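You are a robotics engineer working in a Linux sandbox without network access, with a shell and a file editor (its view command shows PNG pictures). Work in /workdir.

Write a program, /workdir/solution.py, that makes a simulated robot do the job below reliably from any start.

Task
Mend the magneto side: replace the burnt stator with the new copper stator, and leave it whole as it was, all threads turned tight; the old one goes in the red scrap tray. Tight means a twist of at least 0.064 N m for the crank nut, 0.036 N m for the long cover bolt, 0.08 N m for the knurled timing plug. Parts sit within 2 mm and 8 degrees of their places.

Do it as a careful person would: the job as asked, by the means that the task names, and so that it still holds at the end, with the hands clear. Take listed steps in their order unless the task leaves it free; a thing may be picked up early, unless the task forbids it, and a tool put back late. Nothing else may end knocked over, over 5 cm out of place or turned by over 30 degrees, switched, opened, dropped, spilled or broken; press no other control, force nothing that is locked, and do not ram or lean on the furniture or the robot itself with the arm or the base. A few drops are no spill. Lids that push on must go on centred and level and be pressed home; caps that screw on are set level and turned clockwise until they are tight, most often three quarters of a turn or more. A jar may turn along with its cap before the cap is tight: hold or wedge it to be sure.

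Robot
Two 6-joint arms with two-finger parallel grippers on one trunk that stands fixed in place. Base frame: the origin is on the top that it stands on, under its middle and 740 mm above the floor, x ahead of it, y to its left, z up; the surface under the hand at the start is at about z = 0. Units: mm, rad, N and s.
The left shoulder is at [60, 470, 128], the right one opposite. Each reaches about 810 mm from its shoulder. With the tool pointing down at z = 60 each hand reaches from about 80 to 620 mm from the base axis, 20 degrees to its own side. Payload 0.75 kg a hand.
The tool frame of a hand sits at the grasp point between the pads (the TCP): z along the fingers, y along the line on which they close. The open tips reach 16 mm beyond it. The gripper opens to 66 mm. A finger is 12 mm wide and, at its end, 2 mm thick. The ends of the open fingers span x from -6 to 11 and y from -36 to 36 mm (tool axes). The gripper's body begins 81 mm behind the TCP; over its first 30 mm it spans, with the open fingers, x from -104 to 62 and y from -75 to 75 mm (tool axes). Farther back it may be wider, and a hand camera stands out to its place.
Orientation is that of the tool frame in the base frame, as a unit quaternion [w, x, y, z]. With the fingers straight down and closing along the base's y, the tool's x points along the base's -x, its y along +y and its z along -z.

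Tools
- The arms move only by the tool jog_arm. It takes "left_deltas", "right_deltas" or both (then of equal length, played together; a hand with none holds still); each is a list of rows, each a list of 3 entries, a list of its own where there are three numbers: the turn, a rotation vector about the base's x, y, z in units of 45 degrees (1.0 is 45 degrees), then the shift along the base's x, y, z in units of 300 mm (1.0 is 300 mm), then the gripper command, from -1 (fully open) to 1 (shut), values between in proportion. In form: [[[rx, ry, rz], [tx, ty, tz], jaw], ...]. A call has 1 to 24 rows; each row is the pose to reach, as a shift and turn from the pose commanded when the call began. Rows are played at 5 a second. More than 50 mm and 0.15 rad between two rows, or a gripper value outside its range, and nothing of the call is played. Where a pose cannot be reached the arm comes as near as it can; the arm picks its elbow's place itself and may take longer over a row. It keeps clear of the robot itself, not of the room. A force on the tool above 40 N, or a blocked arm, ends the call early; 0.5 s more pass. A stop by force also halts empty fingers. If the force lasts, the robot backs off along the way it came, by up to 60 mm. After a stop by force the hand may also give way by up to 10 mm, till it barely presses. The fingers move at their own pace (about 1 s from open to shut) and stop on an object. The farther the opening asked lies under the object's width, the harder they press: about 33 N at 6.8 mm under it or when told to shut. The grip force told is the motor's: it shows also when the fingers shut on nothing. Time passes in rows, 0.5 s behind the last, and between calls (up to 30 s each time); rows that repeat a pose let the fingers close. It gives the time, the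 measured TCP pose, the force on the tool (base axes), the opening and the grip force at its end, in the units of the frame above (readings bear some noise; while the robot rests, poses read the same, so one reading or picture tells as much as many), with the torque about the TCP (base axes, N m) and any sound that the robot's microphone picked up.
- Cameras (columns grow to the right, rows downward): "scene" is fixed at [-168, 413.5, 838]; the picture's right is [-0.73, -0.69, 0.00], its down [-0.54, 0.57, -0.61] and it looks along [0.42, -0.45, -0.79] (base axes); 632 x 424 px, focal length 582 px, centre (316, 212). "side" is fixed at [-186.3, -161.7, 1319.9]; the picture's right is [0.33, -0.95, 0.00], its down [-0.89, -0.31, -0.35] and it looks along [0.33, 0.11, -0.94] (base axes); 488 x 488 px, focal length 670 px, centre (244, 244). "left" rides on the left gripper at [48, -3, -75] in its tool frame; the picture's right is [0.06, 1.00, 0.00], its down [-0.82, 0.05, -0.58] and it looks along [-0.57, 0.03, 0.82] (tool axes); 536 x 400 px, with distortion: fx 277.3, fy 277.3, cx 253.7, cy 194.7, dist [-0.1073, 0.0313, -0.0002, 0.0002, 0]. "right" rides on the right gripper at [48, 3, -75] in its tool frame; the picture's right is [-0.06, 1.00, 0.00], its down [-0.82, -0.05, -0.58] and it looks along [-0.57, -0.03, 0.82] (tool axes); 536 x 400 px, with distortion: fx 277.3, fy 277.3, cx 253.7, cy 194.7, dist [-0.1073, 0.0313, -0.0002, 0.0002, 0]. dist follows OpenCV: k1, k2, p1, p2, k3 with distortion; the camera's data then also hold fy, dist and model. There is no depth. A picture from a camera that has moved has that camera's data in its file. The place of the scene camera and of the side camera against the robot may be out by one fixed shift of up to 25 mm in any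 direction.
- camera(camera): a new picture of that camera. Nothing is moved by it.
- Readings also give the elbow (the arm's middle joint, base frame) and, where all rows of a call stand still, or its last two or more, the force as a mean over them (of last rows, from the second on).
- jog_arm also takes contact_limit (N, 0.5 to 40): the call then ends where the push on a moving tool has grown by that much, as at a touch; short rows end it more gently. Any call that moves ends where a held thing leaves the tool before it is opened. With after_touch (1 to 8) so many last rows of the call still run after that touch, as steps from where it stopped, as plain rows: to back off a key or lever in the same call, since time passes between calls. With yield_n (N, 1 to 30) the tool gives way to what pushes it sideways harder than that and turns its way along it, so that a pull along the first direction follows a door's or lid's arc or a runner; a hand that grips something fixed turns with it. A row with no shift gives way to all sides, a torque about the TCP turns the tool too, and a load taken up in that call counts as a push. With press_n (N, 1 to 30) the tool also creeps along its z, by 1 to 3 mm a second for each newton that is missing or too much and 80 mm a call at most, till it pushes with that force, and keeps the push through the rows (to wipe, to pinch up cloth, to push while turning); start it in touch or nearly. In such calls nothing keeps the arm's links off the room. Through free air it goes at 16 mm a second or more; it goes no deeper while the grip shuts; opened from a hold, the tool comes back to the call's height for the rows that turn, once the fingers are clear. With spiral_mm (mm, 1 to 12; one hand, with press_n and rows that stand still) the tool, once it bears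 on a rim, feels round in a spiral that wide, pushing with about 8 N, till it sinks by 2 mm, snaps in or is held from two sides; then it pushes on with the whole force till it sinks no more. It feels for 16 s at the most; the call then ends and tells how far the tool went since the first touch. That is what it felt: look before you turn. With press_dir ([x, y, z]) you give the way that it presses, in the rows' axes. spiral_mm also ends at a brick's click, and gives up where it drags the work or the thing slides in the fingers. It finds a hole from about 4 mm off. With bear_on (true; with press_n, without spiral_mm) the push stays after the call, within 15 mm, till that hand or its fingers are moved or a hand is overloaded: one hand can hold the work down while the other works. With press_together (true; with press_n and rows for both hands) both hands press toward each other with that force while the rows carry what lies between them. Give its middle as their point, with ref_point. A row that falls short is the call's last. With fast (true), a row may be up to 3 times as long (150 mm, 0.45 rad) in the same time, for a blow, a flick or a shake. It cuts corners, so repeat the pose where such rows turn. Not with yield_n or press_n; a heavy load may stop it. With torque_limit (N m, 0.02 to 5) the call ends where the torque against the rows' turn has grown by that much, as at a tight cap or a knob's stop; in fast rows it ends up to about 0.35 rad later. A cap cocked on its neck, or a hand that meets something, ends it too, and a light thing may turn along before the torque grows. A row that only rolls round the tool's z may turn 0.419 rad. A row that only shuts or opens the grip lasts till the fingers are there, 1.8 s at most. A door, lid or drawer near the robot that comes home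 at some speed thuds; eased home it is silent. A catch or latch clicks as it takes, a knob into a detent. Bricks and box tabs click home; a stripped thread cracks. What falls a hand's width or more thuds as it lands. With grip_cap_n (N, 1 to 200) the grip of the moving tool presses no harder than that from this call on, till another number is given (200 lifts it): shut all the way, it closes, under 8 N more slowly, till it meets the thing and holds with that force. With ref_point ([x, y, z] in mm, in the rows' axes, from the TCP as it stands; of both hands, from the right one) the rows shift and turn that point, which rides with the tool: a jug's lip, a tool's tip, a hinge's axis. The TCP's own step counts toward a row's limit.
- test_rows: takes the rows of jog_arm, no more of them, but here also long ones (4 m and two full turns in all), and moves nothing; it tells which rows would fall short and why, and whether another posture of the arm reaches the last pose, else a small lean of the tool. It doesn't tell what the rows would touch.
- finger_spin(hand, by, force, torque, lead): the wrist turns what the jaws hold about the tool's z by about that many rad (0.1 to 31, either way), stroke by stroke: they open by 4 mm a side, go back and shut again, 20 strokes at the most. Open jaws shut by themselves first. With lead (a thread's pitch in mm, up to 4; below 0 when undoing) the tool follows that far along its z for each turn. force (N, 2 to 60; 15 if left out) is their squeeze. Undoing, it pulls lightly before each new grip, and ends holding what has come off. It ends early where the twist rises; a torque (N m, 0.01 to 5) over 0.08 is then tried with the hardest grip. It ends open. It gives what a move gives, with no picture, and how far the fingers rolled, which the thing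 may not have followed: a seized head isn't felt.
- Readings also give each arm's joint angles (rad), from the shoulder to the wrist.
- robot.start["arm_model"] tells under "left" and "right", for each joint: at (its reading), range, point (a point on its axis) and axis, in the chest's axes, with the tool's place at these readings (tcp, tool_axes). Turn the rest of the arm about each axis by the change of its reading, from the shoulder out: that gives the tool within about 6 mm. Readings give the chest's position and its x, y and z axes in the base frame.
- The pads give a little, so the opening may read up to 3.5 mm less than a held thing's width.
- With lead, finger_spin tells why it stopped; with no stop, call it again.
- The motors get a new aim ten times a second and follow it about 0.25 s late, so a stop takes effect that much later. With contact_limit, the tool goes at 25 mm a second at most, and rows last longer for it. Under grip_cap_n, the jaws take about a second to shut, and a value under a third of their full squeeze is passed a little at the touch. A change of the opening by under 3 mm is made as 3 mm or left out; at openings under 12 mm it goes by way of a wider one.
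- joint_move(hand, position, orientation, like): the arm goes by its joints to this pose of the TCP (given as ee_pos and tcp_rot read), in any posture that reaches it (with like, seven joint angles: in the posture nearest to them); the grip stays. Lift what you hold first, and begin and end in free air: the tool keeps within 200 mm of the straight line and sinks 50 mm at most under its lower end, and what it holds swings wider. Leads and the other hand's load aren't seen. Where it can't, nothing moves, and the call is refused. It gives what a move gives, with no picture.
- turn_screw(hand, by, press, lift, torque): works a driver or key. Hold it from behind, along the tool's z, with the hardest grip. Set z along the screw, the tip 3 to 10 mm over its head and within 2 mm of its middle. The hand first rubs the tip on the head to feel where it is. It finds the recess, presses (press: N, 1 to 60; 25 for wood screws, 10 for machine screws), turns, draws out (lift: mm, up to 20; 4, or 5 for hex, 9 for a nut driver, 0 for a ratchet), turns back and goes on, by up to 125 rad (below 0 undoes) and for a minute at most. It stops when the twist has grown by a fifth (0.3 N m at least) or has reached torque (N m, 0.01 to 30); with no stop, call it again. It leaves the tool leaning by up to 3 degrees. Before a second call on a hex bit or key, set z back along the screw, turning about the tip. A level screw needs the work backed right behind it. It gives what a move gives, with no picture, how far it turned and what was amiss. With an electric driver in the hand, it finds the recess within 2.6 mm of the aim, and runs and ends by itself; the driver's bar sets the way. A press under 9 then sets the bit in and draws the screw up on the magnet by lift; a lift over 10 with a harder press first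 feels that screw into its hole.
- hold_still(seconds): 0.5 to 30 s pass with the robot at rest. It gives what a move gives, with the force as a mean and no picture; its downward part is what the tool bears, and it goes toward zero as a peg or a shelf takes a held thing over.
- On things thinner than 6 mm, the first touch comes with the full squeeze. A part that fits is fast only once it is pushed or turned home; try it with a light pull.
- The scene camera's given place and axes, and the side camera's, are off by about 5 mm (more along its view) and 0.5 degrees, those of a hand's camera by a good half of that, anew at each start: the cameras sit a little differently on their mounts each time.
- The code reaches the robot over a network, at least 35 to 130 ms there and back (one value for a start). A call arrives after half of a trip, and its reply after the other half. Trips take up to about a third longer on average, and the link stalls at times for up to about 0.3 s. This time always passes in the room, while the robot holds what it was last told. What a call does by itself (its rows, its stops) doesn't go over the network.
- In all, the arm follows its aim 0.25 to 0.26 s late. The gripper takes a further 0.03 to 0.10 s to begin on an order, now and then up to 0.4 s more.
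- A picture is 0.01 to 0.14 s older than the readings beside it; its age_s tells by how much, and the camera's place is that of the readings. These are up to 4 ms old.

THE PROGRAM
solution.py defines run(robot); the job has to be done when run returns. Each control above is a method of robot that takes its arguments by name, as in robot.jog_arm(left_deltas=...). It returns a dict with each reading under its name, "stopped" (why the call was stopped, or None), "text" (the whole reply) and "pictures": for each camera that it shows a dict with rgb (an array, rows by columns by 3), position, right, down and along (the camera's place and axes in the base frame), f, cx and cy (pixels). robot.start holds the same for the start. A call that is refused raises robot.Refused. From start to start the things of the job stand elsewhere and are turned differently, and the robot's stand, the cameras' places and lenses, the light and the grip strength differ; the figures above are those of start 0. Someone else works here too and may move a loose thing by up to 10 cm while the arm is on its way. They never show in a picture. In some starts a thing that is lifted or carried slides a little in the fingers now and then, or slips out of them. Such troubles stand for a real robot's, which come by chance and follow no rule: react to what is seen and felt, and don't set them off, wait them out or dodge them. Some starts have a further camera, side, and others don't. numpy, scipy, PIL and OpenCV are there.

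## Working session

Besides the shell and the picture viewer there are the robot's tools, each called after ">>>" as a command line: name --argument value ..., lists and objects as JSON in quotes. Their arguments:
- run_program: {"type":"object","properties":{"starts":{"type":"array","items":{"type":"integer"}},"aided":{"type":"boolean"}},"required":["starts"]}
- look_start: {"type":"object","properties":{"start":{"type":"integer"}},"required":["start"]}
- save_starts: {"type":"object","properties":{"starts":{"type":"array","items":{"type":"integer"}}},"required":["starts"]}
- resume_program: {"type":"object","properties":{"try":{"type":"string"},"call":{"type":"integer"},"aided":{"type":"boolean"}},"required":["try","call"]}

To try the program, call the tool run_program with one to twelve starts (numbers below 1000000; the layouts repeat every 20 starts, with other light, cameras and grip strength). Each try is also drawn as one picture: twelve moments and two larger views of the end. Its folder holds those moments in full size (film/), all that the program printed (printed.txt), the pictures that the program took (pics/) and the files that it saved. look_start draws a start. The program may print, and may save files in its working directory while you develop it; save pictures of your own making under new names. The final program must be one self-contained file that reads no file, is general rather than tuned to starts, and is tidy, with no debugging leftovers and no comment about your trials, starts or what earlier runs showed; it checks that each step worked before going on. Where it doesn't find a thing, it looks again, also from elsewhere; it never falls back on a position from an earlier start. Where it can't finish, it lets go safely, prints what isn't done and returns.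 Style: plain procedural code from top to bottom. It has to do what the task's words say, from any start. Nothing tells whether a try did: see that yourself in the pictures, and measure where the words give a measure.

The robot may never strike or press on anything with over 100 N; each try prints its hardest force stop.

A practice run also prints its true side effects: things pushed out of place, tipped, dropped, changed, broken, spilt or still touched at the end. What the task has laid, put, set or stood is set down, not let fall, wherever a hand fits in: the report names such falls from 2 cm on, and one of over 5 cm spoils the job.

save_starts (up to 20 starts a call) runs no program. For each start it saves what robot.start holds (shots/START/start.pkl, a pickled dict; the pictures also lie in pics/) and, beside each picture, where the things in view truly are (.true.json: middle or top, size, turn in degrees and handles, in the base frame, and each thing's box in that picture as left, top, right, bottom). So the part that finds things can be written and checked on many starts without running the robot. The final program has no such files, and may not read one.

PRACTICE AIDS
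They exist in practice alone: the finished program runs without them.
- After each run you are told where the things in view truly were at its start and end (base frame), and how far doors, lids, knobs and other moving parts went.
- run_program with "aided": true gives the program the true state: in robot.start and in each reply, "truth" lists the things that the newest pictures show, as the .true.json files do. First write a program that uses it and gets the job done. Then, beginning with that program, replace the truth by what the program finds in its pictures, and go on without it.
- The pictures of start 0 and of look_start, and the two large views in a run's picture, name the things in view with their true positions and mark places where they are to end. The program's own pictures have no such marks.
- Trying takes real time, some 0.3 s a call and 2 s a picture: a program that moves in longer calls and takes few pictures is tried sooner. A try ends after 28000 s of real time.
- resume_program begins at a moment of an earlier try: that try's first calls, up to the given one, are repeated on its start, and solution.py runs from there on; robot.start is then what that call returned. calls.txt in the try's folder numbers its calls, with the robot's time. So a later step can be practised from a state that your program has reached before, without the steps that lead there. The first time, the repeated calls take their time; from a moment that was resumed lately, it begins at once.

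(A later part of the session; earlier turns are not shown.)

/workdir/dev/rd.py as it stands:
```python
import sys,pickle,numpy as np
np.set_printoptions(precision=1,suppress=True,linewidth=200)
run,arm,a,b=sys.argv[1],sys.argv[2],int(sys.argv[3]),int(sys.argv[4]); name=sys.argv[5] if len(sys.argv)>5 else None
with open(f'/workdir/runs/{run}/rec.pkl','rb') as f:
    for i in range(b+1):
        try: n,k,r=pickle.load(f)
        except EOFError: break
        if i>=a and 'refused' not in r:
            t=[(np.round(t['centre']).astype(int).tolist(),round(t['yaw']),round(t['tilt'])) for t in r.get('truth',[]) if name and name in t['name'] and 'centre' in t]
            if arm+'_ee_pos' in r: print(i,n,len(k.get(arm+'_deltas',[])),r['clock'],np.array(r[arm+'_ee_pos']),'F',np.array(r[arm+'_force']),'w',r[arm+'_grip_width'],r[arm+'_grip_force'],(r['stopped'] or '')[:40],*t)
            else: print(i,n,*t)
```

>>> run_program --starts '[200,202,203,205]' --aided true

```text
start 200: the program ran to its end; ended at 1239 s after 796 calls; force stops 0; side effects: mag flywheel on the floor; picture: runs/041_start200/film.png
truly, at the start (base frame, mm): small sprocket middle [270.0, -72.0, 69.0], turned -90.0 degrees; domed magneto cover middle [244.0, 69.0, 94.0], turned -90.0 degrees; neutral switch middle [200.0, -65.0, 64.0], turned -90.0 degrees; copper stator middle [178.0, -263.0, 8.0], turned -18.0 degrees; sprocket collar middle [270.0, -72.0, 81.0], turned -90.0 degrees; long cover bolt middle [316.0, 22.0, 88.0], turned -90.0 degrees; long cover bolt middle [242.0, 140.0, 88.0], turned -90.0 degrees; long cover bolt middle [177.0, 18.0, 88.0], turned -90.0 degrees; knurled timing plug middle [245.0, 60.0, 130.0], turned -90.0 degrees; mag scrap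 top [314.0, 249.0, 4.0], turned -108.0 degrees; red scrap tray middle [314.0, 249.0, 11.0], turned -108.0 degrees; leaflet middle [530.0, -85.0, 133.0], turned -80.0 degrees
truly, at the end (base frame, mm): thick washer middle [103.0, 258.0, 2.0], turned 146.0 degrees; small sprocket middle [270.0, -72.0, 69.0], turned -90.0 degrees; hollow dowel middle [309.0, 110.0, 60.0], turned -89.0 degrees; hollow dowel middle [175.0, 100.0, 60.0], turned -95.0 degrees; domed magneto cover middle [291.0, 448.0, 34.0], turned -90.0 degrees; oil seal middle [245.0, 60.0, 55.0], turned -90.0 degrees; neutral switch middle [200.0, -65.0, 64.0], turned -90.0 degrees; copper stator middle [178.0, -263.0, 8.0], turned -18.0 degrees; pick-up coil middle [303.0, 60.0, 64.0], turned -90.0 degrees; sprocket collar middle [270.0, -72.0, 81.0], turned -90.0 degrees; crank nut middle [464.0, 246.0, 6.0], turned 30.0 degrees; long cover bolt middle [362.0, 402.0, 37.0], turned 93.0 degrees; long cover bolt middle [289.0, 519.0, 37.0], turned 92.0 degrees; long cover bolt middle [224.0, 397.0, 37.0], turned 79.0 degrees; knurled timing plug middle [292.0, 439.0, 70.0], turned -90.0 degrees; burnt stator middle [245.0, 60.0, 66.0], turned -90.0 degrees

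start 202: the program ran to its end; ended at 2778 s after 1661 calls; force stops 0; side effects: none; picture: runs/041_start202/film.png
truly, at the start (base frame, mm): small sprocket middle [220.0, -122.0, 69.0], turned -90.0 degrees; domed magneto cover middle [194.0, 19.0, 94.0], turned -90.0 degrees; neutral switch middle [150.0, -115.0, 64.0], turned -90.0 degrees; copper stator middle [107.0, -226.0, 8.0], turned 70.0 degrees; sprocket collar middle [220.0, -122.0, 81.0], turned -90.0 degrees; long cover bolt middle [266.0, -27.0, 88.0], turned -90.0 degrees; long cover bolt middle [192.0, 90.0, 88.0], turned -90.0 degrees; long cover bolt middle [127.0, -32.0, 88.0], turned -90.0 degrees; knurled timing plug middle [195.0, 10.0, 130.0], turned -90.0 degrees; mag scrap top [226.0, 229.0, 4.0], turned -86.0 degrees; leaflet middle [446.0, -118.0, 133.0], turned -87.0 degrees; red scrap tray middle [226.0, 229.0, 11.0], turned -86.0 degrees
truly, at the end (base frame, mm): small flywheel middle [38.0, 151.0, 19.0], turned -139.0 degrees; small sprocket middle [221.0, -122.0, 69.0], turned -90.0 degrees; hollow dowel middle [259.0, 60.0, 60.0], turned -89.0 degrees; hollow dowel middle [125.0, 51.0, 60.0], turned -89.0 degrees; domed magneto cover middle [415.0, 217.0, 34.0], turned -90.0 degrees; oil seal middle [195.0, 10.0, 55.0], turned -90.0 degrees; neutral switch middle [150.0, -115.0, 64.0], turned -90.0 degrees; copper stator middle [109.0, -234.0, 8.0], turned -90.0 degrees; pick-up coil middle [253.0, 10.0, 64.0], turned -90.0 degrees; sprocket collar middle [220.0, -122.0, 81.0], turned -90.0 degrees; crank nut middle [174.0, 42.0, 59.0], turned 125.0 degrees; long cover bolt middle [487.0, 170.0, 37.0], turned 98.0 degrees; long cover bolt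 middle [414.0, 288.0, 37.0], turned 81.0 degrees; long cover bolt middle [348.0, 166.0, 37.0], turned -105.0 degrees; knurled timing plug middle [416.0, 208.0, 70.0], turned -90.0 degrees; burnt stator middle [227.0, 225.0, 12.0], turned -89.0 degrees

start 203: the program ran to its end; ended at 1645 s after 952 calls; force stops 0; side effects: none; picture: runs/041_start203/film.png
truly, at the start (base frame, mm): small sprocket middle [270.0, -172.0, 69.0], turned -90.0 degrees; domed magneto cover middle [244.0, -31.0, 94.0], turned -90.0 degrees; neutral switch middle [200.0, -165.0, 64.0], turned -90.0 degrees; copper stator middle [111.0, -219.0, 8.0], turned -3.0 degrees; sprocket collar middle [270.0, -172.0, 81.0], turned -90.0 degrees; long cover bolt middle [316.0, -78.0, 88.0], turned -90.0 degrees; long cover bolt middle [242.0, 40.0, 88.0], turned -90.0 degrees; long cover bolt middle [177.0, -82.0, 88.0], turned -90.0 degrees; knurled timing plug middle [245.0, -40.0, 130.0], turned -90.0 degrees; mag scrap top [278.0, 171.0, 4.0], turned -60.0 degrees; red scrap tray middle [278.0, 171.0, 11.0], turned -60.0 degrees; leaflet middle [545.0, -41.0, 133.0], turned -84.0 degrees
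truly, at the end (base frame, mm):

start 205: the program ran to its end; ended at 1942 s after 1171 calls; force stops 0; side effects: none; picture: runs/041_start205/film.png
truly, at the start (base frame, mm): small sprocket middle [270.0, -72.0, 69.0], turned -90.0 degrees; domed magneto cover middle [244.0, 69.0, 94.0], turned -90.0 degrees; neutral switch middle [200.0, -65.0, 64.0], turned -90.0 degrees; copper stator middle [102.0, -146.0, 8.0], turned 169.0 degrees; sprocket collar middle [270.0, -72.0, 81.0], turned -90.0 degrees; long cover bolt middle [316.0, 22.0, 88.0], turned -90.0 degrees; long cover bolt middle [242.0, 140.0, 88.0], turned -90.0 degrees; long cover bolt middle [177.0, 18.0, 88.0], turned -90.0 degrees; knurled timing plug middle [245.0, 60.0, 130.0], turned -90.0 degrees; mag scrap top [214.0, 325.0, 4.0], turned -75.0 degrees; leaflet middle [459.0, 62.0, 133.0], turned -93.0 degrees; red scrap tray middle [214.0, 325.0, 11.0], turned -75.0 degrees
truly, at the end (base frame, mm): small flywheel middle [245.0, 60.0, 75.0], turned -90.0 degrees; thick washer middle [245.0, 60.0, 96.0], turned -90.0 degrees; small sprocket middle [270.0, -72.0, 69.0], turned -90.0 degrees; hollow dowel middle [309.0, 110.0, 60.0], turned -89.0 degrees; hollow dowel middle [175.0, 100.0, 60.0], turned -89.0 degrees; domed magneto cover middle [396.0, 404.0, 34.0], turned -90.0 degrees; neutral switch middle [200.0, -65.0, 64.0], turned -90.0 degrees; copper stator middle [102.0, -146.0, 8.0], turned 169.0 degrees; pick-up coil middle [303.0, 60.0, 64.0], turned -90.0 degrees; sprocket collar middle [270.0, -72.0, 81.0], turned -90.0 degrees; crank nut middle [-8.0, 110.0, 6.0], turned -131.0 degrees; long cover bolt middle [466.0, 358.0, 37.0], turned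 93.0 degrees; long cover bolt middle [393.0, 475.0, 37.0], turned 94.0 degrees; long cover bolt middle [328.0, 353.0, 37.0], turned 79.0 degrees; knurled timing plug middle [397.0, 395.0, 70.0], turned -90.0 degrees; mag scrap top [214.0, 325.0, 4.0], turned -75.0 degrees
```

```bash
cd /workdir && for s in 200 202 203 205; do echo "--- $s"; grep -h "DROP\|RECOVERED\|FAILED\|LOST\|STUCK\|Error\|STOP\|found\| grip \|shut" runs/041_start$s/log.txt | tail -n +4 | cut -c1-150 | head -70; done | head -230
```

```text
--- 200
[362 626]  grip [-0. -0. -1.] 115 0.0
[374 641] shut crank nut 18.6 [224.53 185.56  17.75] T[223, 184, 6] y-175 t0
[381 651] DROP crank nut [ 53.    86.72 135.47] T[49, 75, 56] y-23 t0
[382 652] LOST the crank nut left the fingers [ 53.28  86.69 135.51] T[49, 75, 56] y-23 t0
[391 664] found crank nut [49.44 74.96 49.86] 98.6 t 0 T[49, 75, 56] y-23 t0
[391 664]  grip [ 0.02 -0.21 -0.98] 9 1.1
[400 676] shut crank nut 18.0 [48.67 74.04 68.67] T[48, 75, 56] y-10 t1
[413 695] RECOVERED crank nut T[220, 184, 6] y-122 t0
[419 706] found crank nut [220.07 184.28  -0.66] -2.3 t 0 T[220, 184, 6] y-122 t0
[419 706]  grip [-0. -0. -1.] 88 0.0
[431 720] shut crank nut 16.1 [223.1  185.07  18.32] T[220, 184, 6] y-122 t0
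[438 731] DROP crank nut [ 75.07 116.74 136.51] T[36, 57, 66] y-123 t0
[439 732] LOST the crank nut left the fingers [ 75.08 116.82 136.5 ] T[36, 57, 66] y-123 t0
[456 759] found crank nut [36.43 57.98 56.72] 117.6 t 2 T[36, 57, 66] y-123 t0
[456 759]  grip [ 0.08  0.15 -0.98] 148 1.5
[464 770] shut crank nut 16.1 [36.05 57.36 78.64] T[35, 56, 66] y-122 t13
[477 789] RECOVERED crank nut T[219, 186, 6] y120 t0
[490 808] shut washer 22.2 [  1.22  -3.16 110.82] T[0, 0, 96] y-7 t0
[507 830] found washer [-109.89  169.22   -2.55] -0.0 t 0 T[-110, 170, 2] y-7 t0
[507 830]  grip [ 0. -0. -1.] 15 0.0
[519 844] shut washer 22.2 [-107.33  165.77   16.42] T[-108, 169, 2] y-7 t0
[525 853] DROP washer [-109.09  167.36  134.98] T[-97, 151, 2] y-7 t0
[526 853] LOST the washer left the fingers [-109.05  167.19  134.92] T[-97, 151, 2] y-7 t0
[534 862] found washer [-96.44 149.66  -3.26] -0.0 t 0 T[-97, 151, 2] y-7 t0
[534 862]  grip [-0.  0. -1.] 30 0.0
[545 875] shut washer 23.4 [-95.06 146.66  16.44] T[-97, 150, 2] y-7 t0
[558 890] RECOVERED washer T[-110, 170, 2] y-6 t0
[563 897] found washer [-110.85  169.32   -1.53] 0.0 t 0 T[-110, 170, 2] y-6 t0
[563 897]  grip [ 0. -0. -1.] 15 0.0
[577 913] shut washer 22.1 [-108.91  164.96   16.41] T[-110, 170, 2] y-7 t0
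[579 915] STOP stopped in row 7 (left hand): the held thing left the tool; the commanded pose is now the measured one
[580 916] LOST the washer left the fingers [-108.9   164.03  135.71] T[-110, 173, 2] y-3 t0
[588 925] found washer [-109.98  172.04   -3.06] -0.0 t 0 T[-110, 173, 2] y-3 t0
[588 925]  grip [-0. -0. -1.] 15 0.0
[602 941] shut washer 22.1 [-106.79  168.79   16.4 ] T[-108, 173, 2] y-8 t0
[612 952] RECOVERED washer T[-110, 170, 2] y-9 t0
[617 958] found washer [-110.33  168.63   -1.79] -0.0 t 0 T[-110, 170, 2] y-9 t0
[617 958]  grip [ 0.  0. -1.] 15 0.0
[628 970] shut washer 22.2 [-111.36  164.68   16.32] T[-112, 168, 2] y-8 t0
[634 978] DROP washer [-89.77 139.59 132.84] T[-142, 198, 2] y-124 t180
[635 979] LOST the washer left the fingers [-89.86 139.63 132.83] T[-142, 198, 2] y-124 t180
[646 992] found washer [  58.52 -260.05    5.64] -73.2 t 7 
[646 992]  grip [ 0.05  0.11 -0.99] -73 100
[646 992] FAILED washer the left arm cannot reach a place that it needs 
[655 1004] shut flywheel 28.6 [  1.36  -2.11 100.32] T[0, 0, 75] y0 t0
[673 1029] found flywheel [-185.18   78.7    -1.2 ] 0.3 t 0 T[-184, 79, 19] y0 t0
[673 1029]  grip [ 0. -0. -1.] 30 0.0
[681 1039] shut flywheel 28.6 [-182.81   76.76   45.23] T[-184, 79, 19] y0 t0
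[687 1047] DROP flywheel [-89.85  37.21 169.54] T[-23, 27, 94] y0 t21
[688 1048] LOST the flywheel left the fingers [-89.8   36.93 170.19] T[-23, 27, 94] y0 t21
[696 1060] found flywheel [-18.54  21.06  75.9 ] 4.0 t 22 T[-23, 27, 94] y0 t21
[696 1060]  grip [ 0.24 -0.28 -0.93] 33 0.0
[710 1081] shut flywheel 28.6 [-26.8   31.4  119.19] T[-23, 27, 94] y0 t21
[714 1086] STOP stopped in row 6 (left hand): the held thing left the tool; the commanded pose is now the measured one
[715 1087] LOST the flywheel left the fingers [-182.81   74.29   63.59] T[-180, 80, 19] y39 t0
[722 1095] found flywheel [-180.13   79.26   -1.16] 38.7 t 0 T[-180, 80, 19] y39 t0
[722 1095]  grip [ 0. -0. -1.] 69 0.1
[730 1105] shut flywheel 28.6 [-176.75   79.42   44.99] T[-179, 80, 19] y39 t0
[740 1117] RECOVERED flywheel T[-185, 78, 19] y0 t0
[744 1122] found flywheel [-185.94   77.61   -0.95] -0.0 t 0 T[-185, 78, 19] y0 t0
[744 1122]  grip [-0. -0. -1.] 30 0.0
[753 1132] shut flywheel 28.6 [-183.79   76.24   45.08] T[-185, 78, 19] y0 t0
[759 1141] DROP flywheel [-182.32   76.74  167.56] T[-1088, 207, -721] y-100 t0
[760 1142] LOST the flywheel left the fingers [-182.17   76.85  168.39] T[-1088, 207, -721] y-100 t0
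[794 1232] FAILED flywheel the flywheel was not found 
--- 202
[361 635]  grip [ 0.  0. -1.] -10 0.0
[385 667] shut crank nut 16.2 [-115.92  200.5    18.43] T[-116, 203, 6] y139 t0
[391 676] DROP crank nut [-65.7  114.91 137.45] T[-25, 52, 60] y119 t90
[392 677] LOST the crank nut left the fingers [-65.69 114.92 137.45] T[-25, 52, 60] y119 t90
[403 692] found crank nut [-21.63  46.66  62.95] -158.0 t 101 T[-25, 52, 60] y119 t90
[423 722] shut washer 23.8 [  0.66  -3.41 110.54] T[0, 0, 96] y0 t0
[448 756] shut flywheel 28.7 [ -1.25  -2.4  100.77] T[0, 1, 75] y0 t0
[471 791] found crank nut [-28.08  58.06  63.  ] 26.1 t 98 T[-25, 52, 60] y119 t90
[471 791]  grip [-0.26  0.46 -0.85] 29 1.7
[481 806] found crank nut [-28.64  57.9   62.68] 24.9 t 96 T[-25, 52, 60] y119 t90
[481 806]  grip [-0.24  0.47 -0.85] 27 2.0
[504 838] shut crank nut 19.1 [-27.68  44.02  71.4 ] T[-30, 49, 60] y122 t90
[522 866] found crank nut [-113.48  201.61   -1.65] 34.2 t 0 T[-113, 202, 6] y95 t0
[522 866]  grip [-0.  0. -1.] 4 0.0
[533 879] shut crank nut 16.2 [-111.64  198.95   17.98] T[-113, 202, 6] y94 t0
[548 898] found crank nut [-116.43  203.15   -1.65] -0.3 t 0 T[-116, 204, 6] y60 t0
[548 898]  grip [-0.  0. -1.] 30 0.0
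[562 917] shut crank nut 16.2 [-113.63  201.17   18.01] T[-116, 204, 6] y60 t0
[572 928] RECOVERED crank nut T[-116, 205, 6] y59 t0
[577 934] found crank nut [-116.34  204.41   -2.08] -0.2 t 0 T[-116, 205, 6] y59 t0
[577 934]  grip [ 0.  0. -1.] 30 0.0
[587 947] shut crank nut 16.2 [-113.76  202.1    17.65] T[-116, 205, 6] y59 t0
[593 955] DROP crank nut [-49.24  90.64 134.29] T[-21, 33, 60] y-131 t90
[594 956] LOST the crank nut left the fingers [-49.37  90.47 134.39] T[-21, 33, 60] y-131 t90
[625 1025] found crank nut [212.49 295.95  11.38] 119.9 t 170 
[625 1025]  grip [ 0.   -0.71 -0.71] 0 1.1
[679 1154] FAILED crank nut the crank nut was not found 
[687 1168] found washer [-131.14  120.57   -3.66] -0.0 t 0 T[-130, 123, 2] y0 t0
[687 1168]  grip [-0.  0. -1.] 15 0.0
[724 1223] found washer [-131.3   121.04   -2.87] -0.0 t 0 T[-130, 123, 2] y0 t0
[724 1223]  grip [ 0.  0. -1.] -60 0.1
[734 1241] found washer [-130.96  121.06   -2.88] 0.1 t 0 T[-130, 123, 2] y0 t0
[734 1241]  grip [ 0.  0. -1.] 60 0.1
[771 1298] found washer [-131.07  120.38   -3.44] 0.9 t 0 T[-130, 123, 2] y0 t0
[771 1298]  grip [ 0.  0. -1.] -104 0.2
[808 1359] found washer [-131.01  121.02   -2.96] -0.9 t 0 T[-130, 123, 2] y0 t0
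[808 1359]  grip [ 0.  0. -1.] 104 0.3
[845 1419] found washer [-130.98  120.94   -3.48] 0.6 t 0 T[-130, 123, 2] y0 t0
[845 1419]  grip [ 0.  0. -1.] -149 0.3
[857 1444] found washer [-131.56  120.87   -3.26] -0.6 t 0 T[-130, 123, 2] y0 t0
[857 1444]  grip [ 0.  0. -1.] 134 0.3
[896 1507] found washer [-131.19  121.14   -3.11] -0.1 t 0 T[-130, 123, 2] y0 t0
[896 1507]  grip [ 0.  0. -1.] 0 0.0
[933 1563] found washer [-130.85  120.47   -4.26] -1.4 t 0 T[-130, 123, 2] y0 t0
[933 1563]  grip [ 0.  0. -1.] 44 0.0
[970 1619] found washer [-130.8   120.72   -3.98] 0.1 t 0 T[-130, 123, 2] y0 t0
[970 1619]  grip [ 0.  0. -1.] -75 0.1
[1007 1679] found washer [-130.98  120.95   -2.96] 0.0 t 0 T[-130, 123, 2] y0 t0
[1007 1679]  grip [ 0.  0. -1.] 90 0.2
[1044 1738] found washer [-131.03  120.78   -3.23] -0.8 t 0 T[-130, 123, 2] y0 t0
[1044 1738]  grip [ 0.  0. -1.] -121 0.2
[1077 1790] FAILED washer the washer could not be moved T[-130, 123, 2] y0 t0
[1082 1798] STOP stopped in row 3 (left hand): the arm was blocked (upper arm on something outside); the commanded pose is now 
[1085 1803] found flywheel [-237.29  159.46   -2.32] -0.2 t 0 T[-236, 159, 19] y-1 t0
[1085 1803]  grip [ 0. -0. -1.] -30 0.0
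[1105 1830] shut flywheel 28.7 [-238.02  155.91   44.  ] T[-236, 159, 19] y-1 t0
[1112 1840] DROP flywheel [-39.51  31.12 166.74] T[0, 0, 85] y3 t4
[1113 1841] LOST the flywheel left the fingers [-39.5   30.85 167.16] T[0, 0, 85] y3 t4
[1121 1854] found flywheel [-0.56  0.71 65.47] 3.4 t 3 T[0, 0, 85] y3 t4
[1121 1854]  grip [-0.02  0.06 -1.  ] 33 0.0
[1133 1873] shut flywheel 28.7 [  3.17  -4.06 111.11] T[0, 0, 85] y3 t4
[1151 1897] RECOVERED flywheel T[-236, 159, 19] y-1 t0
[1155 1903] found flywheel [-237.56  158.97   -2.43] -0.0 t 0 T[-236, 159, 19] y-1 t0
[1155 1903]  grip [ 0.  0. -1.] -30 0.0
[1180 1937] shut flywheel 28.7 [-237.69  156.67   43.69] T[-237, 159, 19] y-1 t0
[1187 1947] DROP flywheel [-33.47  33.06 168.64] T[0, 0, 75] y-3 t0
[1188 1948] LOST the flywheel left the fingers [-33.56  33.03 168.83] T[0, 0, 75] y-3 t0
[1196 1961] found flywheel [-0.2  -0.38 55.87] -2.4 t 0 T[0, 0, 75] y-3 t0
[1196 1961]  grip [ 0. -0. -1.] 28 0.0
[1204 1974] shut flywheel 28.7 [  2.91  -3.27 100.43] T[0, 0, 75] y-3 t0
--- 203
[327 565]  grip [-0. -0. -1.] 152 0.0
[344 586] shut crank nut 16.2 [   8.05 -235.08   19.66] T[6, -237, 6] y120 t0
[350 594] DROP crank nut [  0.22 -67.4  135.46] T[0, 0, 110] y118 t0
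[351 594] LOST the crank nut left the fingers [  0.19 -67.65 135.42] T[0, 0, 110] y118 t0
[360 606] found crank nut [ -0.24   0.42 104.92] 61.2 t 3 T[0, 0, 110] y118 t0
[360 606]  grip [-0.03  0.03 -1.  ] 151 0.4
[371 620] shut crank nut 16.2 [  1.77   2.09 122.56] T[0, 0, 110] y118 t0
[384 640] RECOVERED crank nut T[5, -240, 6] y60 t0
[389 647] found crank nut [   5.17 -239.61    0.32] -0.4 t 0 T[5, -240, 6] y60 t0
[389 647]  grip [-0. -0. -1.] 150 0.0
[399 658] shut crank nut 17.7 [   7.03 -237.62   18.56] T[5, -239, 6] y46 t1
[405 666] DROP crank nut [   6.03 -136.43  135.84] T[-10, -103, 56] y122 t180
[406 667] LOST the crank nut left the fingers [   5.94 -136.4   135.78] T[-10, -103, 56] y122 t180
[415 678] found crank nut [  -9.98 -102.98   61.5 ] 59.2 t 170 T[-10, -103, 56] y122 t180
[415 678]  grip [-0.61  0.35 -0.71] -120 1.6
[426 700] found crank nut [  -9.81 -103.27   62.02] -134.5 t 175 T[-10, -103, 56] y122 t180
[426 700]  grip [ 0.71  0.   -0.71] 90 1.6
[437 721] found crank nut [ -10.12 -103.13   62.19] -29.7 t 174 T[-10, -103, 56] y122 t180
[437 721]  grip [-0.46  0.26 -0.85] 60 1.2
[461 757] shut crank nut 18.6 [  -7.85 -107.33   66.04] T[-11, -105, 56] y123 t180
[487 795] found crank nut [   5.06 -238.26   10.26] 90.4 t 105 T[10, -239, 9] y172 t102
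[487 795]  grip [-0.53 -0.   -0.85] 91 0.5
[503 818] shut crank nut 18.6 [  16.95 -237.22   16.25] T[11, -237, 10] y172 t102
[522 846] found crank nut [   5.27 -237.38   -0.02] 29.2 t 0 T[5, -237, 6] y-150 t0
[522 846]  grip [-0. -0. -1.] 179 0.0
[533 859] shut crank nut 16.2 [   5.8  -235.32   19.49] T[5, -237, 6] y-150 t0
[543 870] RECOVERED crank nut T[5, -239, 6] y-180 t0
[554 885] shut washer 27.6 [  2.16   2.45 110.27] T[0, 0, 96] y-10 t0
[565 899] shut washer 22.2 [  1.33   3.21 110.94] T[0, 1, 96] y-7 t0
[582 921] found washer [ 110.2  -213.44   -0.8 ] 0.0 t 0 T[110, -215, 2] y-7 t0
[582 921]  grip [-0. -0. -1.] 150 0.0
[595 936] shut washer 22.2 [ 111.25 -208.93   16.97] T[108, -213, 2] y-7 t0
[601 945] DROP washer [  81.26 -150.05  134.13] T[34, -86, 54] y-9 t10
[602 946] LOST the washer left the fingers [  81.21 -150.18  134.26] T[34, -86, 54] y-9 t10
[670 1065] shut flywheel 27.9 [  2.3    2.36 100.45] T[0, 0, 75] y-9 t0
[671 1067] STOP stopped in row 4 (right hand): the held thing left the tool; the commanded pose is now the measured one
[672 1068] LOST the flywheel left the fingers [  2.91   4.51 121.33] T[0, 0, 75] y-4 t0
[681 1081] found flywheel [-0.63 -0.93 56.32] -4.3 t 1 T[0, 0, 75] y-4 t0
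[681 1081]  grip [-0.01 -0.01 -1.  ] 146 0.0
[689 1093] shut flywheel 28.5 [  2.72   2.95 100.33] T[0, 0, 75] y-4 t0
[749 1193] found washer [ 50.43 185.24   4.82] -151.3 t 15 T[34, -86, 54] y-9 t10
[749 1193]  grip [-0.03 -0.25 -0.97] -151 100
[750 1197] FAILED washer the right arm cannot reach a place that it needs T[34, -86, 54] y-9 t10
[765 1222] shut burnt stator 57.6 [-3.56 -1.53 78.32] 
[790 1255] found copper stator [-133.56 -179.25   -1.02] 86.8 t 0 T[-134, -179, 8] y87 t0
[790 1255]  grip [-0. -0. -1.] -153 0.0
[810 1285] shut copper stator 56.7 [-131.61 -175.05   20.83] T[-134, -179, 8] y87 t0
[816 1296] DROP copper stator [-127.39 -179.07  139.12] T[-189, -141, 25] y8 t150
[817 1296] LOST the copper stator left the fingers [-127.09 -179.62  139.16] T[-189, -141, 25] y8 t150
[864 1448] FAILED copper stator the copper stator was not found T[-189, -141, 25] y8 t150
[870 1459] found flywheel [-225.58  -98.53   -1.83] -3.9 t 0 T[-226, -97, 19] y-3 t0
[870 1459]  grip [ 0.  0. -1.] 146 0.0
[888 1482] shut flywheel 28.5 [-223.23  -95.44   43.87] T[-226, -97, 19] y-3 t0
[894 1490] DROP flywheel [-110.38  -48.11  169.41] 
[895 1491] LOST the flywheel left the fingers [-110.38  -48.03  169.66] 
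[950 1638] FAILED flywheel the flywheel was not found 
--- 205
[326 558]  grip [ 0.  0. -1.] 67 0.1
[335 569] shut crank nut 16.1 [-151.3    68.33   19.06] T[-153, 70, 6] y156 t0
[341 578] DROP crank nut [-154.5    69.39  136.08] T[-253, 50, 6] y-41 t180
[342 578] LOST the crank nut left the fingers [-154.48   68.81  136.03] T[-253, 50, 6] y-41 t180
[354 594] found crank nut [-254.05   48.59   11.01] 149.9 t 178 T[-253, 50, 6] y-41 t180
[354 594]  grip [-0.61 -0.35 -0.71] -60 0.3
[394 655] found crank nut [-254.19   48.22   10.98] -135.1 t 178 T[-253, 50, 6] y-41 t180
[394 655]  grip [-0.46 -0.26 -0.85] 120 0.1
[435 724] found crank nut [-253.95   48.4    10.92] -150.1 t 179 T[-253, 50, 6] y-41 t180
[435 724]  grip [ 0.33 -0.19 -0.92] 60 0.5
[477 789] found crank nut [-254.17   48.33   10.78] -150.0 t 178 T[-253, 50, 6] y-41 t180
[477 789]  grip [ 0.24 -0.14 -0.96] -120 0.4
[518 853] found crank nut [-254.05   48.1    10.87] -120.1 t 179 T[-253, 50, 6] y-41 t180
[518 853]  grip [-0. -0. -1.] -30 0.7
[558 913] found crank nut [-253.49   48.13   11.12] -135.3 t 175 T[-253, 50, 6] y-41 t180
[558 913]  grip [-0.14 -0.24 -0.96] 150 0.5
[602 997] found crank nut [-253.05   49.18   10.42] -120.2 t 170 T[-253, 50, 6] y-41 t180
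[602 997]  grip [ 0.35 -0.61 -0.71] 30 1.7
[618 1034] found crank nut [-253.83   48.47   10.16] -44.9 t 178 T[-253, 50, 6] y-41 t180
[618 1034]  grip [ 0.14 -0.24 -0.96] -150 0.5
[660 1112] found crank nut [-253.7    48.08   10.6 ] -120.1 t 179 T[-253, 50, 6] y-41 t180
[660 1112]  grip [-0.33 -0.19 -0.92] -60 0.1
[699 1183] found crank nut [-253.81   48.37   10.71] -120.1 t 179 T[-253, 50, 6] y-41 t180
[699 1183]  grip [ 0. -0. -1.] 90 1.8
[738 1254] found crank nut [-253.95   48.25   11.09] -150.1 t 178 T[-253, 50, 6] y-41 t180
[738 1254]  grip [-0.71 -0.   -0.71] -90 1.6
[771 1313] FAILED crank nut the crank nut could not be moved T[-253, 50, 6] y-41 t180
[832 1408] shut washer 0.0 [ 35.76   5.86 136.15] T[0, 0, 96] y0 t0
[887 1491] shut washer 0.0 [ 35.94   5.88 134.16] T[0, 0, 96] y0 t0
[947 1584] shut washer 0.0 [ 38.62   4.88 136.52] T[0, 0, 96] y0 t0
[1002 1666] shut washer 0.0 [ 37.36   5.49 133.17] T[0, 0, 96] y0 t0
[1062 1760] shut washer 0.0 [ 37.26   4.4  134.54] T[0, 0, 96] y0 t0
[1069 1772] found washer [ 0.31  0.73 98.82] 164.4 t 25 T[0, 0, 96] y0 t0
[1069 1772]  grip [-0.09 -0.24 -0.97] -16 0.3
[1077 1788] found washer [-0.17  0.81 99.92] 149.0 t 13 T[0, 0, 96] y0 t0
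```

```bash
cd /workdir && sed -n '/^\[593 /,/^\[740 /p' runs/041_start202/log.txt | cut -c1-170 | grep -v guess | head -50; python dev/rd.py 041_start202 left 620 725 | cut -c1-130 | head -120
```

```text
[593 955] DROP crank nut [-49.24  90.64 134.29] T[-21, 33, 60] y-131 t90
[594 956] LOST the crank nut left the fingers [-49.37  90.47 134.39] T[-21, 33, 60] y-131 t90
[625 1025] found crank nut [212.49 295.95  11.38] 119.9 t 170 
[625 1025]  grip [ 0.   -0.71 -0.71] 0 1.1
[629 1038]  again [ 2.06 -0.79  0.45] 120.2 t 169 0.32 0.32
[679 1154] FAILED crank nut the crank nut was not found 
[687 1168] found washer [-131.14  120.57   -3.66] -0.0 t 0 T[-130, 123, 2] y0 t0
[687 1168]  grip [-0.  0. -1.] 15 0.0
[691 1174]  again [ 2.07 -1.02 -0.2 ] -0.0 t 0 0.89 0.89
[724 1223] found washer [-131.3   121.04   -2.87] -0.0 t 0 T[-130, 123, 2] y0 t0
[724 1223]  grip [ 0.  0. -1.] -60 0.1
[728 1231]  again [ 0.24 -0.6  -0.  ] -0.0 t 0 1.0 0.18
[734 1241] found washer [-130.96  121.06   -2.88] 0.1 t 0 T[-130, 123, 2] y0 t0
[734 1241]  grip [ 0.  0. -1.] 60 0.1
[738 1248]  again [ 2.82 -0.81 -0.35] 0.1 t 0 1.0 0.48
[771 1298] found washer [-131.07  120.38   -3.44] 0.9 t 0 T[-130, 123, 2] y0 t0
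[771 1298]  grip [ 0.  0. -1.] -104 0.2
[775 1307]  again [ 0.03  1.33 -0.07] 0.9 t 0 0.77 0.77
[808 1359] found washer [-131.01  121.02   -2.96] -0.9 t 0 T[-130, 123, 2] y0 t0
[808 1359]  grip [ 0.  0. -1.] 104 0.3
[812 1368]  again [ 3.08  0.6  -0.56] -0.9 t 0 0.88 0.88
[845 1419] found washer [-130.98  120.94   -3.48] 0.6 t 0 T[-130, 123, 2] y0 t0
[845 1419]  grip [ 0.  0. -1.] -149 0.3
[850 1430]  again [0. 0. 0.] 0.6 t 0 0.0 0.0
[857 1444] found washer [-131.56  120.87   -3.26] -0.6 t 0 T[-130, 123, 2] y0 t0
[857 1444]  grip [ 0.  0. -1.] 134 0.3
[862 1454]  again [3.06 1.59 0.51] -0.6 t 0 0.88 0.5
[896 1507] found washer [-131.19  121.14   -3.11] -0.1 t 0 T[-130, 123, 2] y0 t0
[896 1507]  grip [ 0.  0. -1.] 0 0.0
[900 1514]  again [ 1.55 -1.63 -0.93] -0.1 t 0 0.93 0.93
[933 1563] found washer [-130.85  120.47   -4.26] -1.4 t 0 T[-130, 123, 2] y0 t0
[933 1563]  grip [ 0.  0. -1.] 44 0.0
[937 1570]  again [ 2.26 -1.29  0.1 ] -1.4 t 0 0.98 0.98
[970 1619] found washer [-130.8   120.72   -3.98] 0.1 t 0 T[-130, 123, 2] y0 t0
[970 1619]  grip [ 0.  0. -1.] -75 0.1
[974 1628]  again [-0.46  0.11  0.42] 0.1 t 0 0.82 0.66
[1007 1679] found washer [-130.98  120.95   -2.96] 0.0 t 0 T[-130, 123, 2] y0 t0
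[1007 1679]  grip [ 0.  0. -1.] 90 0.2
[1011 1687]  again [ 2.86  0.1  -0.24] 0.0 t 0 0.87 0.7
[1044 1738] found washer [-131.03  120.78   -3.23] -0.8 t 0 T[-130, 123, 2] y0 t0
[1044 1738]  grip [ 0.  0. -1.] -121 0.2
[1049 1748]  again [ 0.08  1.53 -0.01] -0.8 t 0 0.84 0.57
[1077 1790] FAILED washer the washer could not be moved T[-130, 123, 2] y0 t0
[1082 1798] STOP stopped in row 3 (left hand): the arm was blocked (upper arm on something outside); the commanded pose is now 
[1085 1803] found flywheel [-237.29  159.46   -2.32] -0.2 t 0 T[-236, 159, 19] y-1 t0
[1085 1803]  grip [ 0. -0. -1.] -30 0.0
[1088 1808]  again [ 0.85 -0.26  0.45] -0.4 t 0 0.71 0.68
[1097 1819]  again [ 0.4  -0.2   0.24] -0.6 t 0 0.67 0.52
[1105 1830] shut flywheel 28.7 [-238.02  155.91   44.  ] T[-236, 159, 19] y-1 t0
[1106 1830]  hold flywheel [ 0.81 -0.1   0.38] [ 0.   -0.    0.03] 0.69 0.42 T[-236, 159, 19] y-1 t0
620 jog_arm 7 1013.8 [285.7 227.7 210. ] F [-4.6  6.1 -5.8] w 66.0 0.1 
621 camera
622 jog_arm 20 1021.1 [413.5 312.8 187.1] F [-10.2   4.   -4. ] w 66.0 0.1 
623 jog_arm 7 1023.2 [449.8 316.1 181.5] F [-6.   1.9 -2.1] w 66.0 0.0 
624 jog_arm 8 1025.4 [465.3 252.  182.6] F [-10.9   5.9  -5. ] w 66.0 0.2 
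625 camera
626 jog_arm 20 1032.2 [420.7 385.7 176.3] F [11.  -0.5  2.1] w 66.0 0.0 
627 jog_arm 14 1035.7 [394.8 421.  174.4] F [-3.  -0.7  0.8] w 66.0 0.0 
628 jog_arm 8 1037.9 [393.6 415.2  47.4] F [-3.9 -0.9  2.1] w 66.0 0.1 
629 camera
630 jog_arm 6 1040.0 [394.5 417.8  47.7] F [ 8.9  2.5 -2.8] w 66.0 0.1 
631 jog_arm 1 1040.8 [394.4 417.7  47.7] F [ 8.7  2.2 -3.2] w 66.0 0.0 
632 jog_arm 9 1043.3 [392.9 493.8 172.4] F [ 0.9  0.8 -3.6] w 66.0 0.1 
633 jog_arm 20 1047.9 [390.9 401.7 174. ] F [-6.7  0.8 -3.7] w 66.0 0.0 
634 jog_arm 3 1049.2 [390.4 394.  176.3] F [-8.8  2.7 -3.8] w 66.0 0.1 
635 jog_arm 6 1051.0 [391.7 391.9 155.7] F [ 2.  -0.5  4. ] w 66.0 0.1 
636 camera
637 jog_arm 4 1054.2 [380.2 450.7 180.1] F [-0.3  0.   0.5] w 66.0 0.0 
638 jog_arm 20 1059.0 [395.6 366.3 208.9] F [-8.9  4.1 -5.7] w 66.0 0.0 
639 jog_arm 3 1060.3 [395.7 356.3 211.2] F [-5.3  2.6 -5. ] w 66.0 0.1 
640 camera
641 jog_arm 20 1066.6 [409.5 416.7 212.1] F [-8.3  2.4 -4.2] w 66.0 0.1 
642 jog_arm 14 1070.1 [421.4 407.3 210.7] F [-5.4  0.6 -2.6] w 66.0 0.0 
643 camera
644 jog_arm 12 1075.0 [263.5 227.3 179.3] F [-3.9  5.  -2. ] w 66.0 0.0 
645 jog_arm 5 1076.7 [264.5 208.8 176.3] F [-4.6  5.9 -3.6] w 66.0 0.2 
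646 jog_arm 6 1078.5 [264.8 209.9 125.9] F [-4.3  6.2 -0.6] w 66.0 0.0 
647 camera
648 jog_arm 6 1082.7 [256.6 282.9 181.7] F [-0.5 -1.  -4.7] w 66.0 0.1 
649 jog_arm 20 1087.3 [404.3 375.2 200.9] F [-8.9  2.7 -4.8] w 66.0 0.1 
650 jog_arm 8 1089.6 [483.2 383.4 211.8] F [-8.3  0.4 -4.3] w 66.0 0.0 
651 camera
652 jog_arm 17 1095.5 [330.4 270.3 175.9] F [ 8.8 -6.9  2.9] w 66.0 0.0 
653 jog_arm 7 1097.6 [333.7 241.6 177.6] F [-6.5  6.6 -4.7] w 66.0 0.0 
654 jog_arm 6 1099.4 [332.8 241.6 119.4] F [-5.7  5.4 -2. ] w 66.0 0.1 
655 camera
656 jog_arm 6 1103.1 [322.4 313.6 179.9] F [-5.8  2.8 -5.6] w 66.0 0.0 
657 jog_arm 12 1106.2 [454.7 529.7 211.1] F [-11.   -2.4  -6.2] w 66.0 0.0 
658 camera
659 jog_arm 6 1109.6 [452.4 530.8 206.5] F [12.8  2.   3.9] w 66.0 0.0 
660 jog_arm 9 1112.0 [287.6 535.8 212.9] F [6.  2.2 2. ] w 66.0 0.0 
661 camera
662 jog_arm 8 1115.9 [290.  511.8 213.2] F [8.4 1.2 3. ] w 66.0 0.1 
663 jog_arm 9 1118.4 [218.5 408.5 215.6] F [ 6.9 -2.1  3.6] w 66.0 0.1 
664 camera
665 jog_arm 13 1123.4 [260.4 449.2 186.8] F [-2.  -0.1  1.9] w 66.0 0.2 
666 jog_arm 13 1126.7 [469.  254.7 181. ] F [-11.7   7.1  -6. ] w 66.0 0.0 
667 camera
668 jog_arm 11 1131.4 [303.3 263.4 213.7] F [ 4.4 -4.2  0.7] w 66.0 0.1 
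669 camera
670 jog_arm 6 1135.5 [238.2 290.1 176.1] F [ 5.9 -7.1  2.8] w 66.0 0.1 
671 jog_arm 6 1137.3 [238.9 290.  134.1] F [-4.   5.1 -2.7] w 66.0 0.0 
672 camera
673 jog_arm 5 1141.0 [228.  362.6 178.3] F [-1.6  0.2 -6.6] w 66.0 0.1 
674 jog_arm 12 1144.1 [453.1 266.1 209.6] F [-11.5   6.6  -6.4] w 66.0 0.1 
675 camera
676 jog_arm 16 1149.8 [355.2 295.8 179.9] F [ 6.5 -2.3  2. ] w 66.0 0.1 
677 jog_arm 6 1151.6 [342.1 249.2 177.5] F [-4.7  4.6 -4.6] w 66.0 0.1 
678 jog_arm 6 1153.5 [342.1 249.4 126. ] F [-5.4  5.6 -0.4] w 66.0 0.1 
679 camera
680 jog_arm 1 1156.1 [342.4 249.1 126.2] F [-4.6  4.5 -0.3] w 66.0 0.1 
681 jog_arm 5 1157.8 [330.1 319.1 160.8] F [-2.9  1.5 -4.8] w 66.0 0.1 
682 jog_arm 1 1158.6 [330.5 319.5 160.9] F [-2.6  0.7 -4.4] w 66.0 0.1 
683 jog_arm 4 1160.0 [319.7 383.9 182.9] F [-2.5  0.   0.7] w 66.0 0.0 
684 jog_arm 20 1164.7 [ 74.1 231.2 176. ] F [ 0.3  7.6 -3.1] w 66.0 0.0 
685 jog_arm 2 1165.7 [ 74.1 230.8 176.2] F [ 0.1  5.3 -2.9] w 66.0 0.0 
686 jog_arm 6 1167.6 [ 73.4 231.5 154.5] F [-0.8  7.6 -2.2] w 66.0 0.1 
687 camera
688 jog_arm 4 1169.8 [ 69.7 303.3 182.4] F [ 1.  -4.7  2.9] w 66.0 0.1 
689 jog_arm 7 1171.8 [ 69.7 209.3 178.7] F [-0.1  3.4 -1. ] w 66.0 0.1 
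690 jog_arm 8 1174.1 [ 67.5 208.5  61.8] F [0.7 0.9 1.6] w 66.0 0.0 
691 camera
692 jog_arm 1 1175.5 [ 67.6 208.5  61.8] F [1.3 1.5 1.2] w 36.0 0.1 
693 jog_arm 6 1177.3 [ 69.4 208.   27.9] F [-1.   4.6  0.7] w 36.0 0.0 
694 jog_arm 4 1178.8 [ 69.6 239.3  29.7] F [ 1.5 -8.4 -4.2] w 36.0 0.0 
695 jog_arm 4 1180.2 [ 69.8 251.9  32. ] F [ 0.  -3.5 -3.7] w 36.0 0.1 
696 jog_arm 4 1181.6 [ 70.4 256.   33.7] F [ 0.  -5.8 -3.8] w 36.0 0.0 
697 jog_arm 4 1183.1 [ 70.4 256.9  34.9] F [ 1.  -7.5 -4.2] w 36.0 0.0 
698 jog_arm 4 1184.5 [ 70.6 258.   35.1] F [ 0.9 -9.7 -0.6] w 36.0 0.1 
699 jog_arm 4 1186.0 [ 70.6 257.7  35.1] F [ 0.4 -9.4 -2.9] w 36.0 0.1 
700 jog_arm 4 1187.4 [ 70.9 257.8  35.1] F [-0.7 -5.9  1.1] w 36.0 0.0 
701 jog_arm 4 1188.8 [ 72.7 258.   34.9] F [ 0.4 -8.4 -2.9] w 36.0 0.0 
702 jog_arm 4 1190.3 [ 72.7 258.1  34.8] F [ 0.6 -8.1 -2.1] w 36.0 0.1 
703 jog_arm 4 1191.7 [ 70.9 257.1  35.4] F [ 0.2 -7.5 -3.9] w 36.0 0.1 
704 jog_arm 4 1193.1 [ 70.5 256.3  34.5] F [ 0.9 -4.7 -1.8] w 36.0 0.0 
705 jog_arm 4 1194.6 [ 69.6 256.1  34.7] F [ 0.7 -7.7 -2.9] w 36.0 0.1 
706 jog_arm 6 1196.4 [ 71.6 208.4  27.3] F [ 0.6  3.9 -0.8] w 36.0 0.1 
707 jog_arm 4 1197.8 [ 71.9 241.7  30.5] F [ 1.  -9.6 -3.5] w 36.0 0.0 
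708 jog_arm 4 1199.3 [ 71.4 252.6  32.7] F [ 1.5 -8.6 -3.9] w 36.0 0.0 
709 jog_arm 4 1200.8 [ 70.7 255.5  34.4] F [-0.1 -9.  -3.4] w 36.0 0.0 
710 jog_arm 4 1202.2 [ 70.5 255.8  35.3] F [-0.1 -8.9 -3.8] w 36.0 0.0 
711 jog_arm 4 1203.6 [ 71.2 256.2  35.3] F [ 0.5 -5.7 -2.7] w 36.0 0.1 
712 jog_arm 4 1205.1 [ 71.2 256.4  35.3] F [ 0.5 -7.2 -3.9] w 36.0 0.0 
713 jog_arm 4 1206.6 [ 71.2 256.4  35.3] F [-0.7 -5.2 -2.3] w 36.0 0.0 
714 jog_arm 4 1208.0 [ 71.2 256.   35.2] F [ 1.1 -7.  -3. ] w 36.0 0.0 
715 jog_arm 4 1209.4 [ 71.1 256.3  34.8] F [ 0.9 -8.5 -3.8] w 36.0 0.0 
716 jog_arm 4 1210.9 [ 70.6 256.3  34.8] F [ 0.3 -7.4  0.5] w 36.0 0.1 
717 jog_arm 4 1212.3 [ 69.2 256.9  33.8] F [ 1.3 -9.7 -2. ] w 36.0 0.0 
718 jog_arm 4 1213.7 [ 69.2 256.   33.7] F [ 0.6 -9.1 -3.2] w 36.0 0.0 
719 jog_arm 6 1215.6 [ 71.8 208.6  61.7] F [ 1.   5.1 -2. ] w 36.0 0.0 
720 jog_arm 1 1216.8 [ 71.4 208.6  61.8] F [ 0.2  3.5 -2.3] w 66.0 0.1 
721 jog_arm 8 1219.1 [ 69.1 283.9 177.2] F [-0.6  1.6 -5.3] w 66.0 0.1 
722 jog_arm 6 1220.9 [ 76.2 227.  177.6] F [-0.9  5.7 -3.9] w 66.0 0.0 
723 jog_arm 6 1222.8 [ 74.4 227.6 152.6] F [ 0.5  5.  -3.9] w 66.0 0.0 
724 camera
725 jog_arm 4 1225.0 [ 70.1 299.8 182.1] F [ 1.7 -4.2  2.9] w 66.0 0.0 
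```

```bash
cd /workdir && sed -n '/^\[341 /,/^\[440 /p' runs/041_start205/log.txt | cut -c1-170 | grep -v guess | head -30; python dev/rd.py 041_start205 left 350 395 nut | cut -c1-150 | head -60
```

```text
[341 578] DROP crank nut [-154.5    69.39  136.08] T[-253, 50, 6] y-41 t180
[342 578] LOST the crank nut left the fingers [-154.48   68.81  136.03] T[-253, 50, 6] y-41 t180
[354 594] found crank nut [-254.05   48.59   11.01] 149.9 t 178 T[-253, 50, 6] y-41 t180
[354 594]  grip [-0.61 -0.35 -0.71] -60 0.3
[358 604]  again [-1.17  1.42  1.06] 141.8 t 178 0.88 0.88
[394 655] found crank nut [-254.19   48.22   10.98] -135.1 t 178 T[-253, 50, 6] y-41 t180
[394 655]  grip [-0.46 -0.26 -0.85] 120 0.1
[397 665]  again [-0.77  1.84 -0.26] -135.1 t 179 1.0 1.0
[435 724] found crank nut [-253.95   48.4    10.92] -150.1 t 179 T[-253, 50, 6] y-41 t180
[435 724]  grip [ 0.33 -0.19 -0.92] 60 0.5
[440 735]  again [ 0.82 -0.49  1.19] -151.4 t 179 0.93 0.93
350 camera ([-8, 110, 6], -131, 180)
351 jog_arm 3 590.3 [ 85.7 139.7 181.3] F [-0.1 -4.2 -2.7] w 65.5 0.1  ([-8, 110, 6], -131, 180)
352 jog_arm 14 593.1 [  1.2 108.7 182.7] F [ 1.4  9.7 -4.7] w 65.5 0.1  ([-8, 110, 6], -131, 180)
353 jog_arm 4 594.1 [  5.9 112.1 154.9] F [ 0.1 -0.4  4.7] w 65.5 0.0  ([-8, 110, 6], -131, 180)
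354 camera ([-8, 110, 6], -131, 180)
355 jog_arm 5 598.3 [ 21.6 118.2 207.1] F [-0.7 -2.2 -2.7] w 65.5 0.1  ([-8, 110, 6], -131, 180)
356 jog_arm 14 601.8 [ 43.6 129.7 208. ] F [-1.3  2.4  0.9] w 65.5 0.1  ([-8, 110, 6], -131, 180)
357 jog_arm 8 604.0 [ 45.2 129.7  77.5] F [0.7 3.1 3.6] w 65.5 0.0  ([-8, 110, 6], -131, 180)
358 camera ([-8, 110, 6], -131, 180)
359 jog_arm 1 605.2 [ 45.2 129.7  77.5] F [-0.5  2.3  2. ] w 31.5 0.1  ([-8, 110, 6], -131, 180)
360 jog_arm 6 607.0 [ 23.8 115.3  53.5] F [1.3 2.6 3.2] w 31.5 0.1  ([-8, 110, 6], -131, 180)
361 jog_arm 4 608.4 [ 31.7 112.6  58.2] F [-0.2 -1.4 -6.3] w 31.5 0.1  ([-8, 110, 6], -131, 180)
362 jog_arm 4 609.8 [ 34.8 111.8  59.8] F [ 1.3 -1.5 -7.1] w 31.5 0.0  ([-8, 110, 6], -131, 180)
363 jog_arm 4 611.1 [ 36.  110.8  60.5] F [-0.5  0.6 -6. ] w 31.5 0.0  ([-8, 110, 6], -131, 180)
364 jog_arm 4 612.5 [ 36.7 109.2  61. ] F [-0.2  0.5 -7. ] w 31.5 0.0  ([-8, 110, 6], -131, 180)
365 jog_arm 4 613.9 [ 37.  109.2  61.1] F [-0.5 -1.  -7. ] w 31.5 0.1  ([-8, 110, 6], -131, 180)
366 jog_arm 4 615.2 [ 37.2 109.4  61. ] F [-2.1  0.9 -5.6] w 31.5 0.1  ([-8, 110, 6], -131, 180)
367 jog_arm 4 616.6 [ 36.8 110.6  60.3] F [ 2.  -0.9 -4.6] w 31.5 0.1  ([-8, 110, 6], -131, 180)
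368 jog_arm 4 618.0 [ 36.8 111.2  60.1] F [-1.5  2.2 -5.9] w 31.5 0.0  ([-8, 110, 6], -131, 180)
369 jog_arm 4 619.3 [ 36.2 112.2  59.5] F [ 1.5 -3.7 -4.7] w 31.5 0.0  ([-8, 110, 6], -131, 180)
370 jog_arm 4 620.7 [ 36.1 113.6  58.6] F [-1.3  2.4 -3.1] w 31.5 0.0  ([-8, 110, 6], -131, 180)
371 jog_arm 4 622.1 [ 35.4 114.8  57.1] F [ 0.6  1.1 -4.4] w 31.5 0.2  ([-8, 110, 6], -131, 180)
372 jog_arm 4 623.5 [ 34.9 115.5  57. ] F [-0.8  1.7 -6.3] w 31.5 0.1  ([-8, 110, 6], -131, 180)
373 jog_arm 5 625.0 [ 24.4 117.2  53. ] F [1.8 0.6 2.5] w 31.5 0.0  ([-8, 110, 6], -131, 180)
374 jog_arm 4 626.4 [ 31.9 114.1  57.4] F [ 0.4 -1.2 -6.3] w 31.5 0.0  ([-8, 110, 6], -131, 180)
375 jog_arm 4 627.8 [ 35.5 112.6  59.3] F [ 1.  -2.6 -6. ] w 31.5 0.2  ([-8, 110, 6], -131, 180)
376 jog_arm 4 629.1 [ 37.  111.1  60.3] F [ 0.6  0.  -5.4] w 31.5 0.0  ([-8, 110, 6], -131, 180)
377 jog_arm 4 630.5 [ 37.6 110.   60.7] F [ 0.1 -0.4 -6.1] w 31.5 0.1  ([-8, 110, 6], -131, 180)
378 jog_arm 4 631.9 [ 38.  109.9  60.7] F [-0.9  1.8 -5.9] w 31.5 0.1  ([-8, 110, 6], -131, 180)
379 jog_arm 4 633.2 [ 37.8 110.4  60.8] F [-2.9  1.2 -5.6] w 31.5 0.1  ([-8, 110, 6], -131, 180)
380 jog_arm 4 634.6 [ 37.6 111.5  60.1] F [-0.3 -0.7 -6.2] w 31.5 0.2  ([-8, 110, 6], -131, 180)
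381 jog_arm 4 636.1 [ 37.5 112.   60.3] F [ 0.8 -1.4 -4.7] w 31.5 0.0  ([-8, 110, 6], -131, 180)
382 jog_arm 4 637.4 [ 37.3 112.7  59.2] F [-0.2  0.8 -4.7] w 31.5 0.1  ([-8, 110, 6], -131, 180)
383 jog_arm 4 638.8 [ 36.4 113.7  58.4] F [ 1.6 -3.  -5.7] w 31.5 0.0  ([-8, 110, 6], -131, 180)
384 jog_arm 4 640.2 [ 35.6 114.5  58. ] F [-0.1  0.6 -3.7] w 31.5 0.0  ([-8, 110, 6], -131, 180)
385 jog_arm 4 641.5 [ 34.1 115.9  56.8] F [ 0.2  0.6 -4.2] w 31.5 0.2  ([-8, 110, 6], -131, 180)
386 jog_arm 4 643.0 [ 44.2 128.1  72.6] F [-1.1 -0.3 -6.7] w 31.5 0.1  ([-8, 110, 6], -131, 180)
387 jog_arm 1 644.2 [ 44.5 128.   72.7] F [ 0.7 -2.1 -5.7] w 65.5 0.1  ([-8, 110, 6], -131, 180)
388 jog_arm 8 646.4 [ 61.6 133.2 208.3] F [ 2.6 -4.8 -1. ] w 65.5 0.0  ([-8, 110, 6], -131, 180)
389 jog_arm 11 649.1 [ 13.3 119.6 207.2] F [ 1.9  5.9 -4.6] w 65.5 0.1  ([-8, 110, 6], -131, 180)
390 jog_arm 4 650.5 [ 13.4 119.8 182.7] F [-0.1  5.7 -1.6] w 65.5 0.1  ([-8, 110, 6], -131, 180)
391 camera ([-8, 110, 6], -131, 180)
392 jog_arm 3 653.5 [  6.  104.9 206.6] F [ 0.8  5.6 -4.1] w 65.5 0.0  ([-8, 110, 6], -131, 180)
393 jog_arm 5 654.7 [  8.8 110.9 156.8] F [ 1.  -1.7  5.4] w 65.5 0.1  ([-8, 110, 6], -131, 180)
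394 camera ([-8, 110, 6], -131, 180)
395 jog_arm 20 661.7 [ 34.8 123.5 126.7] F [ 0.6 -4.7  2.7] w 65.5 0.1  ([-8, 110, 6], -131, 180)
```

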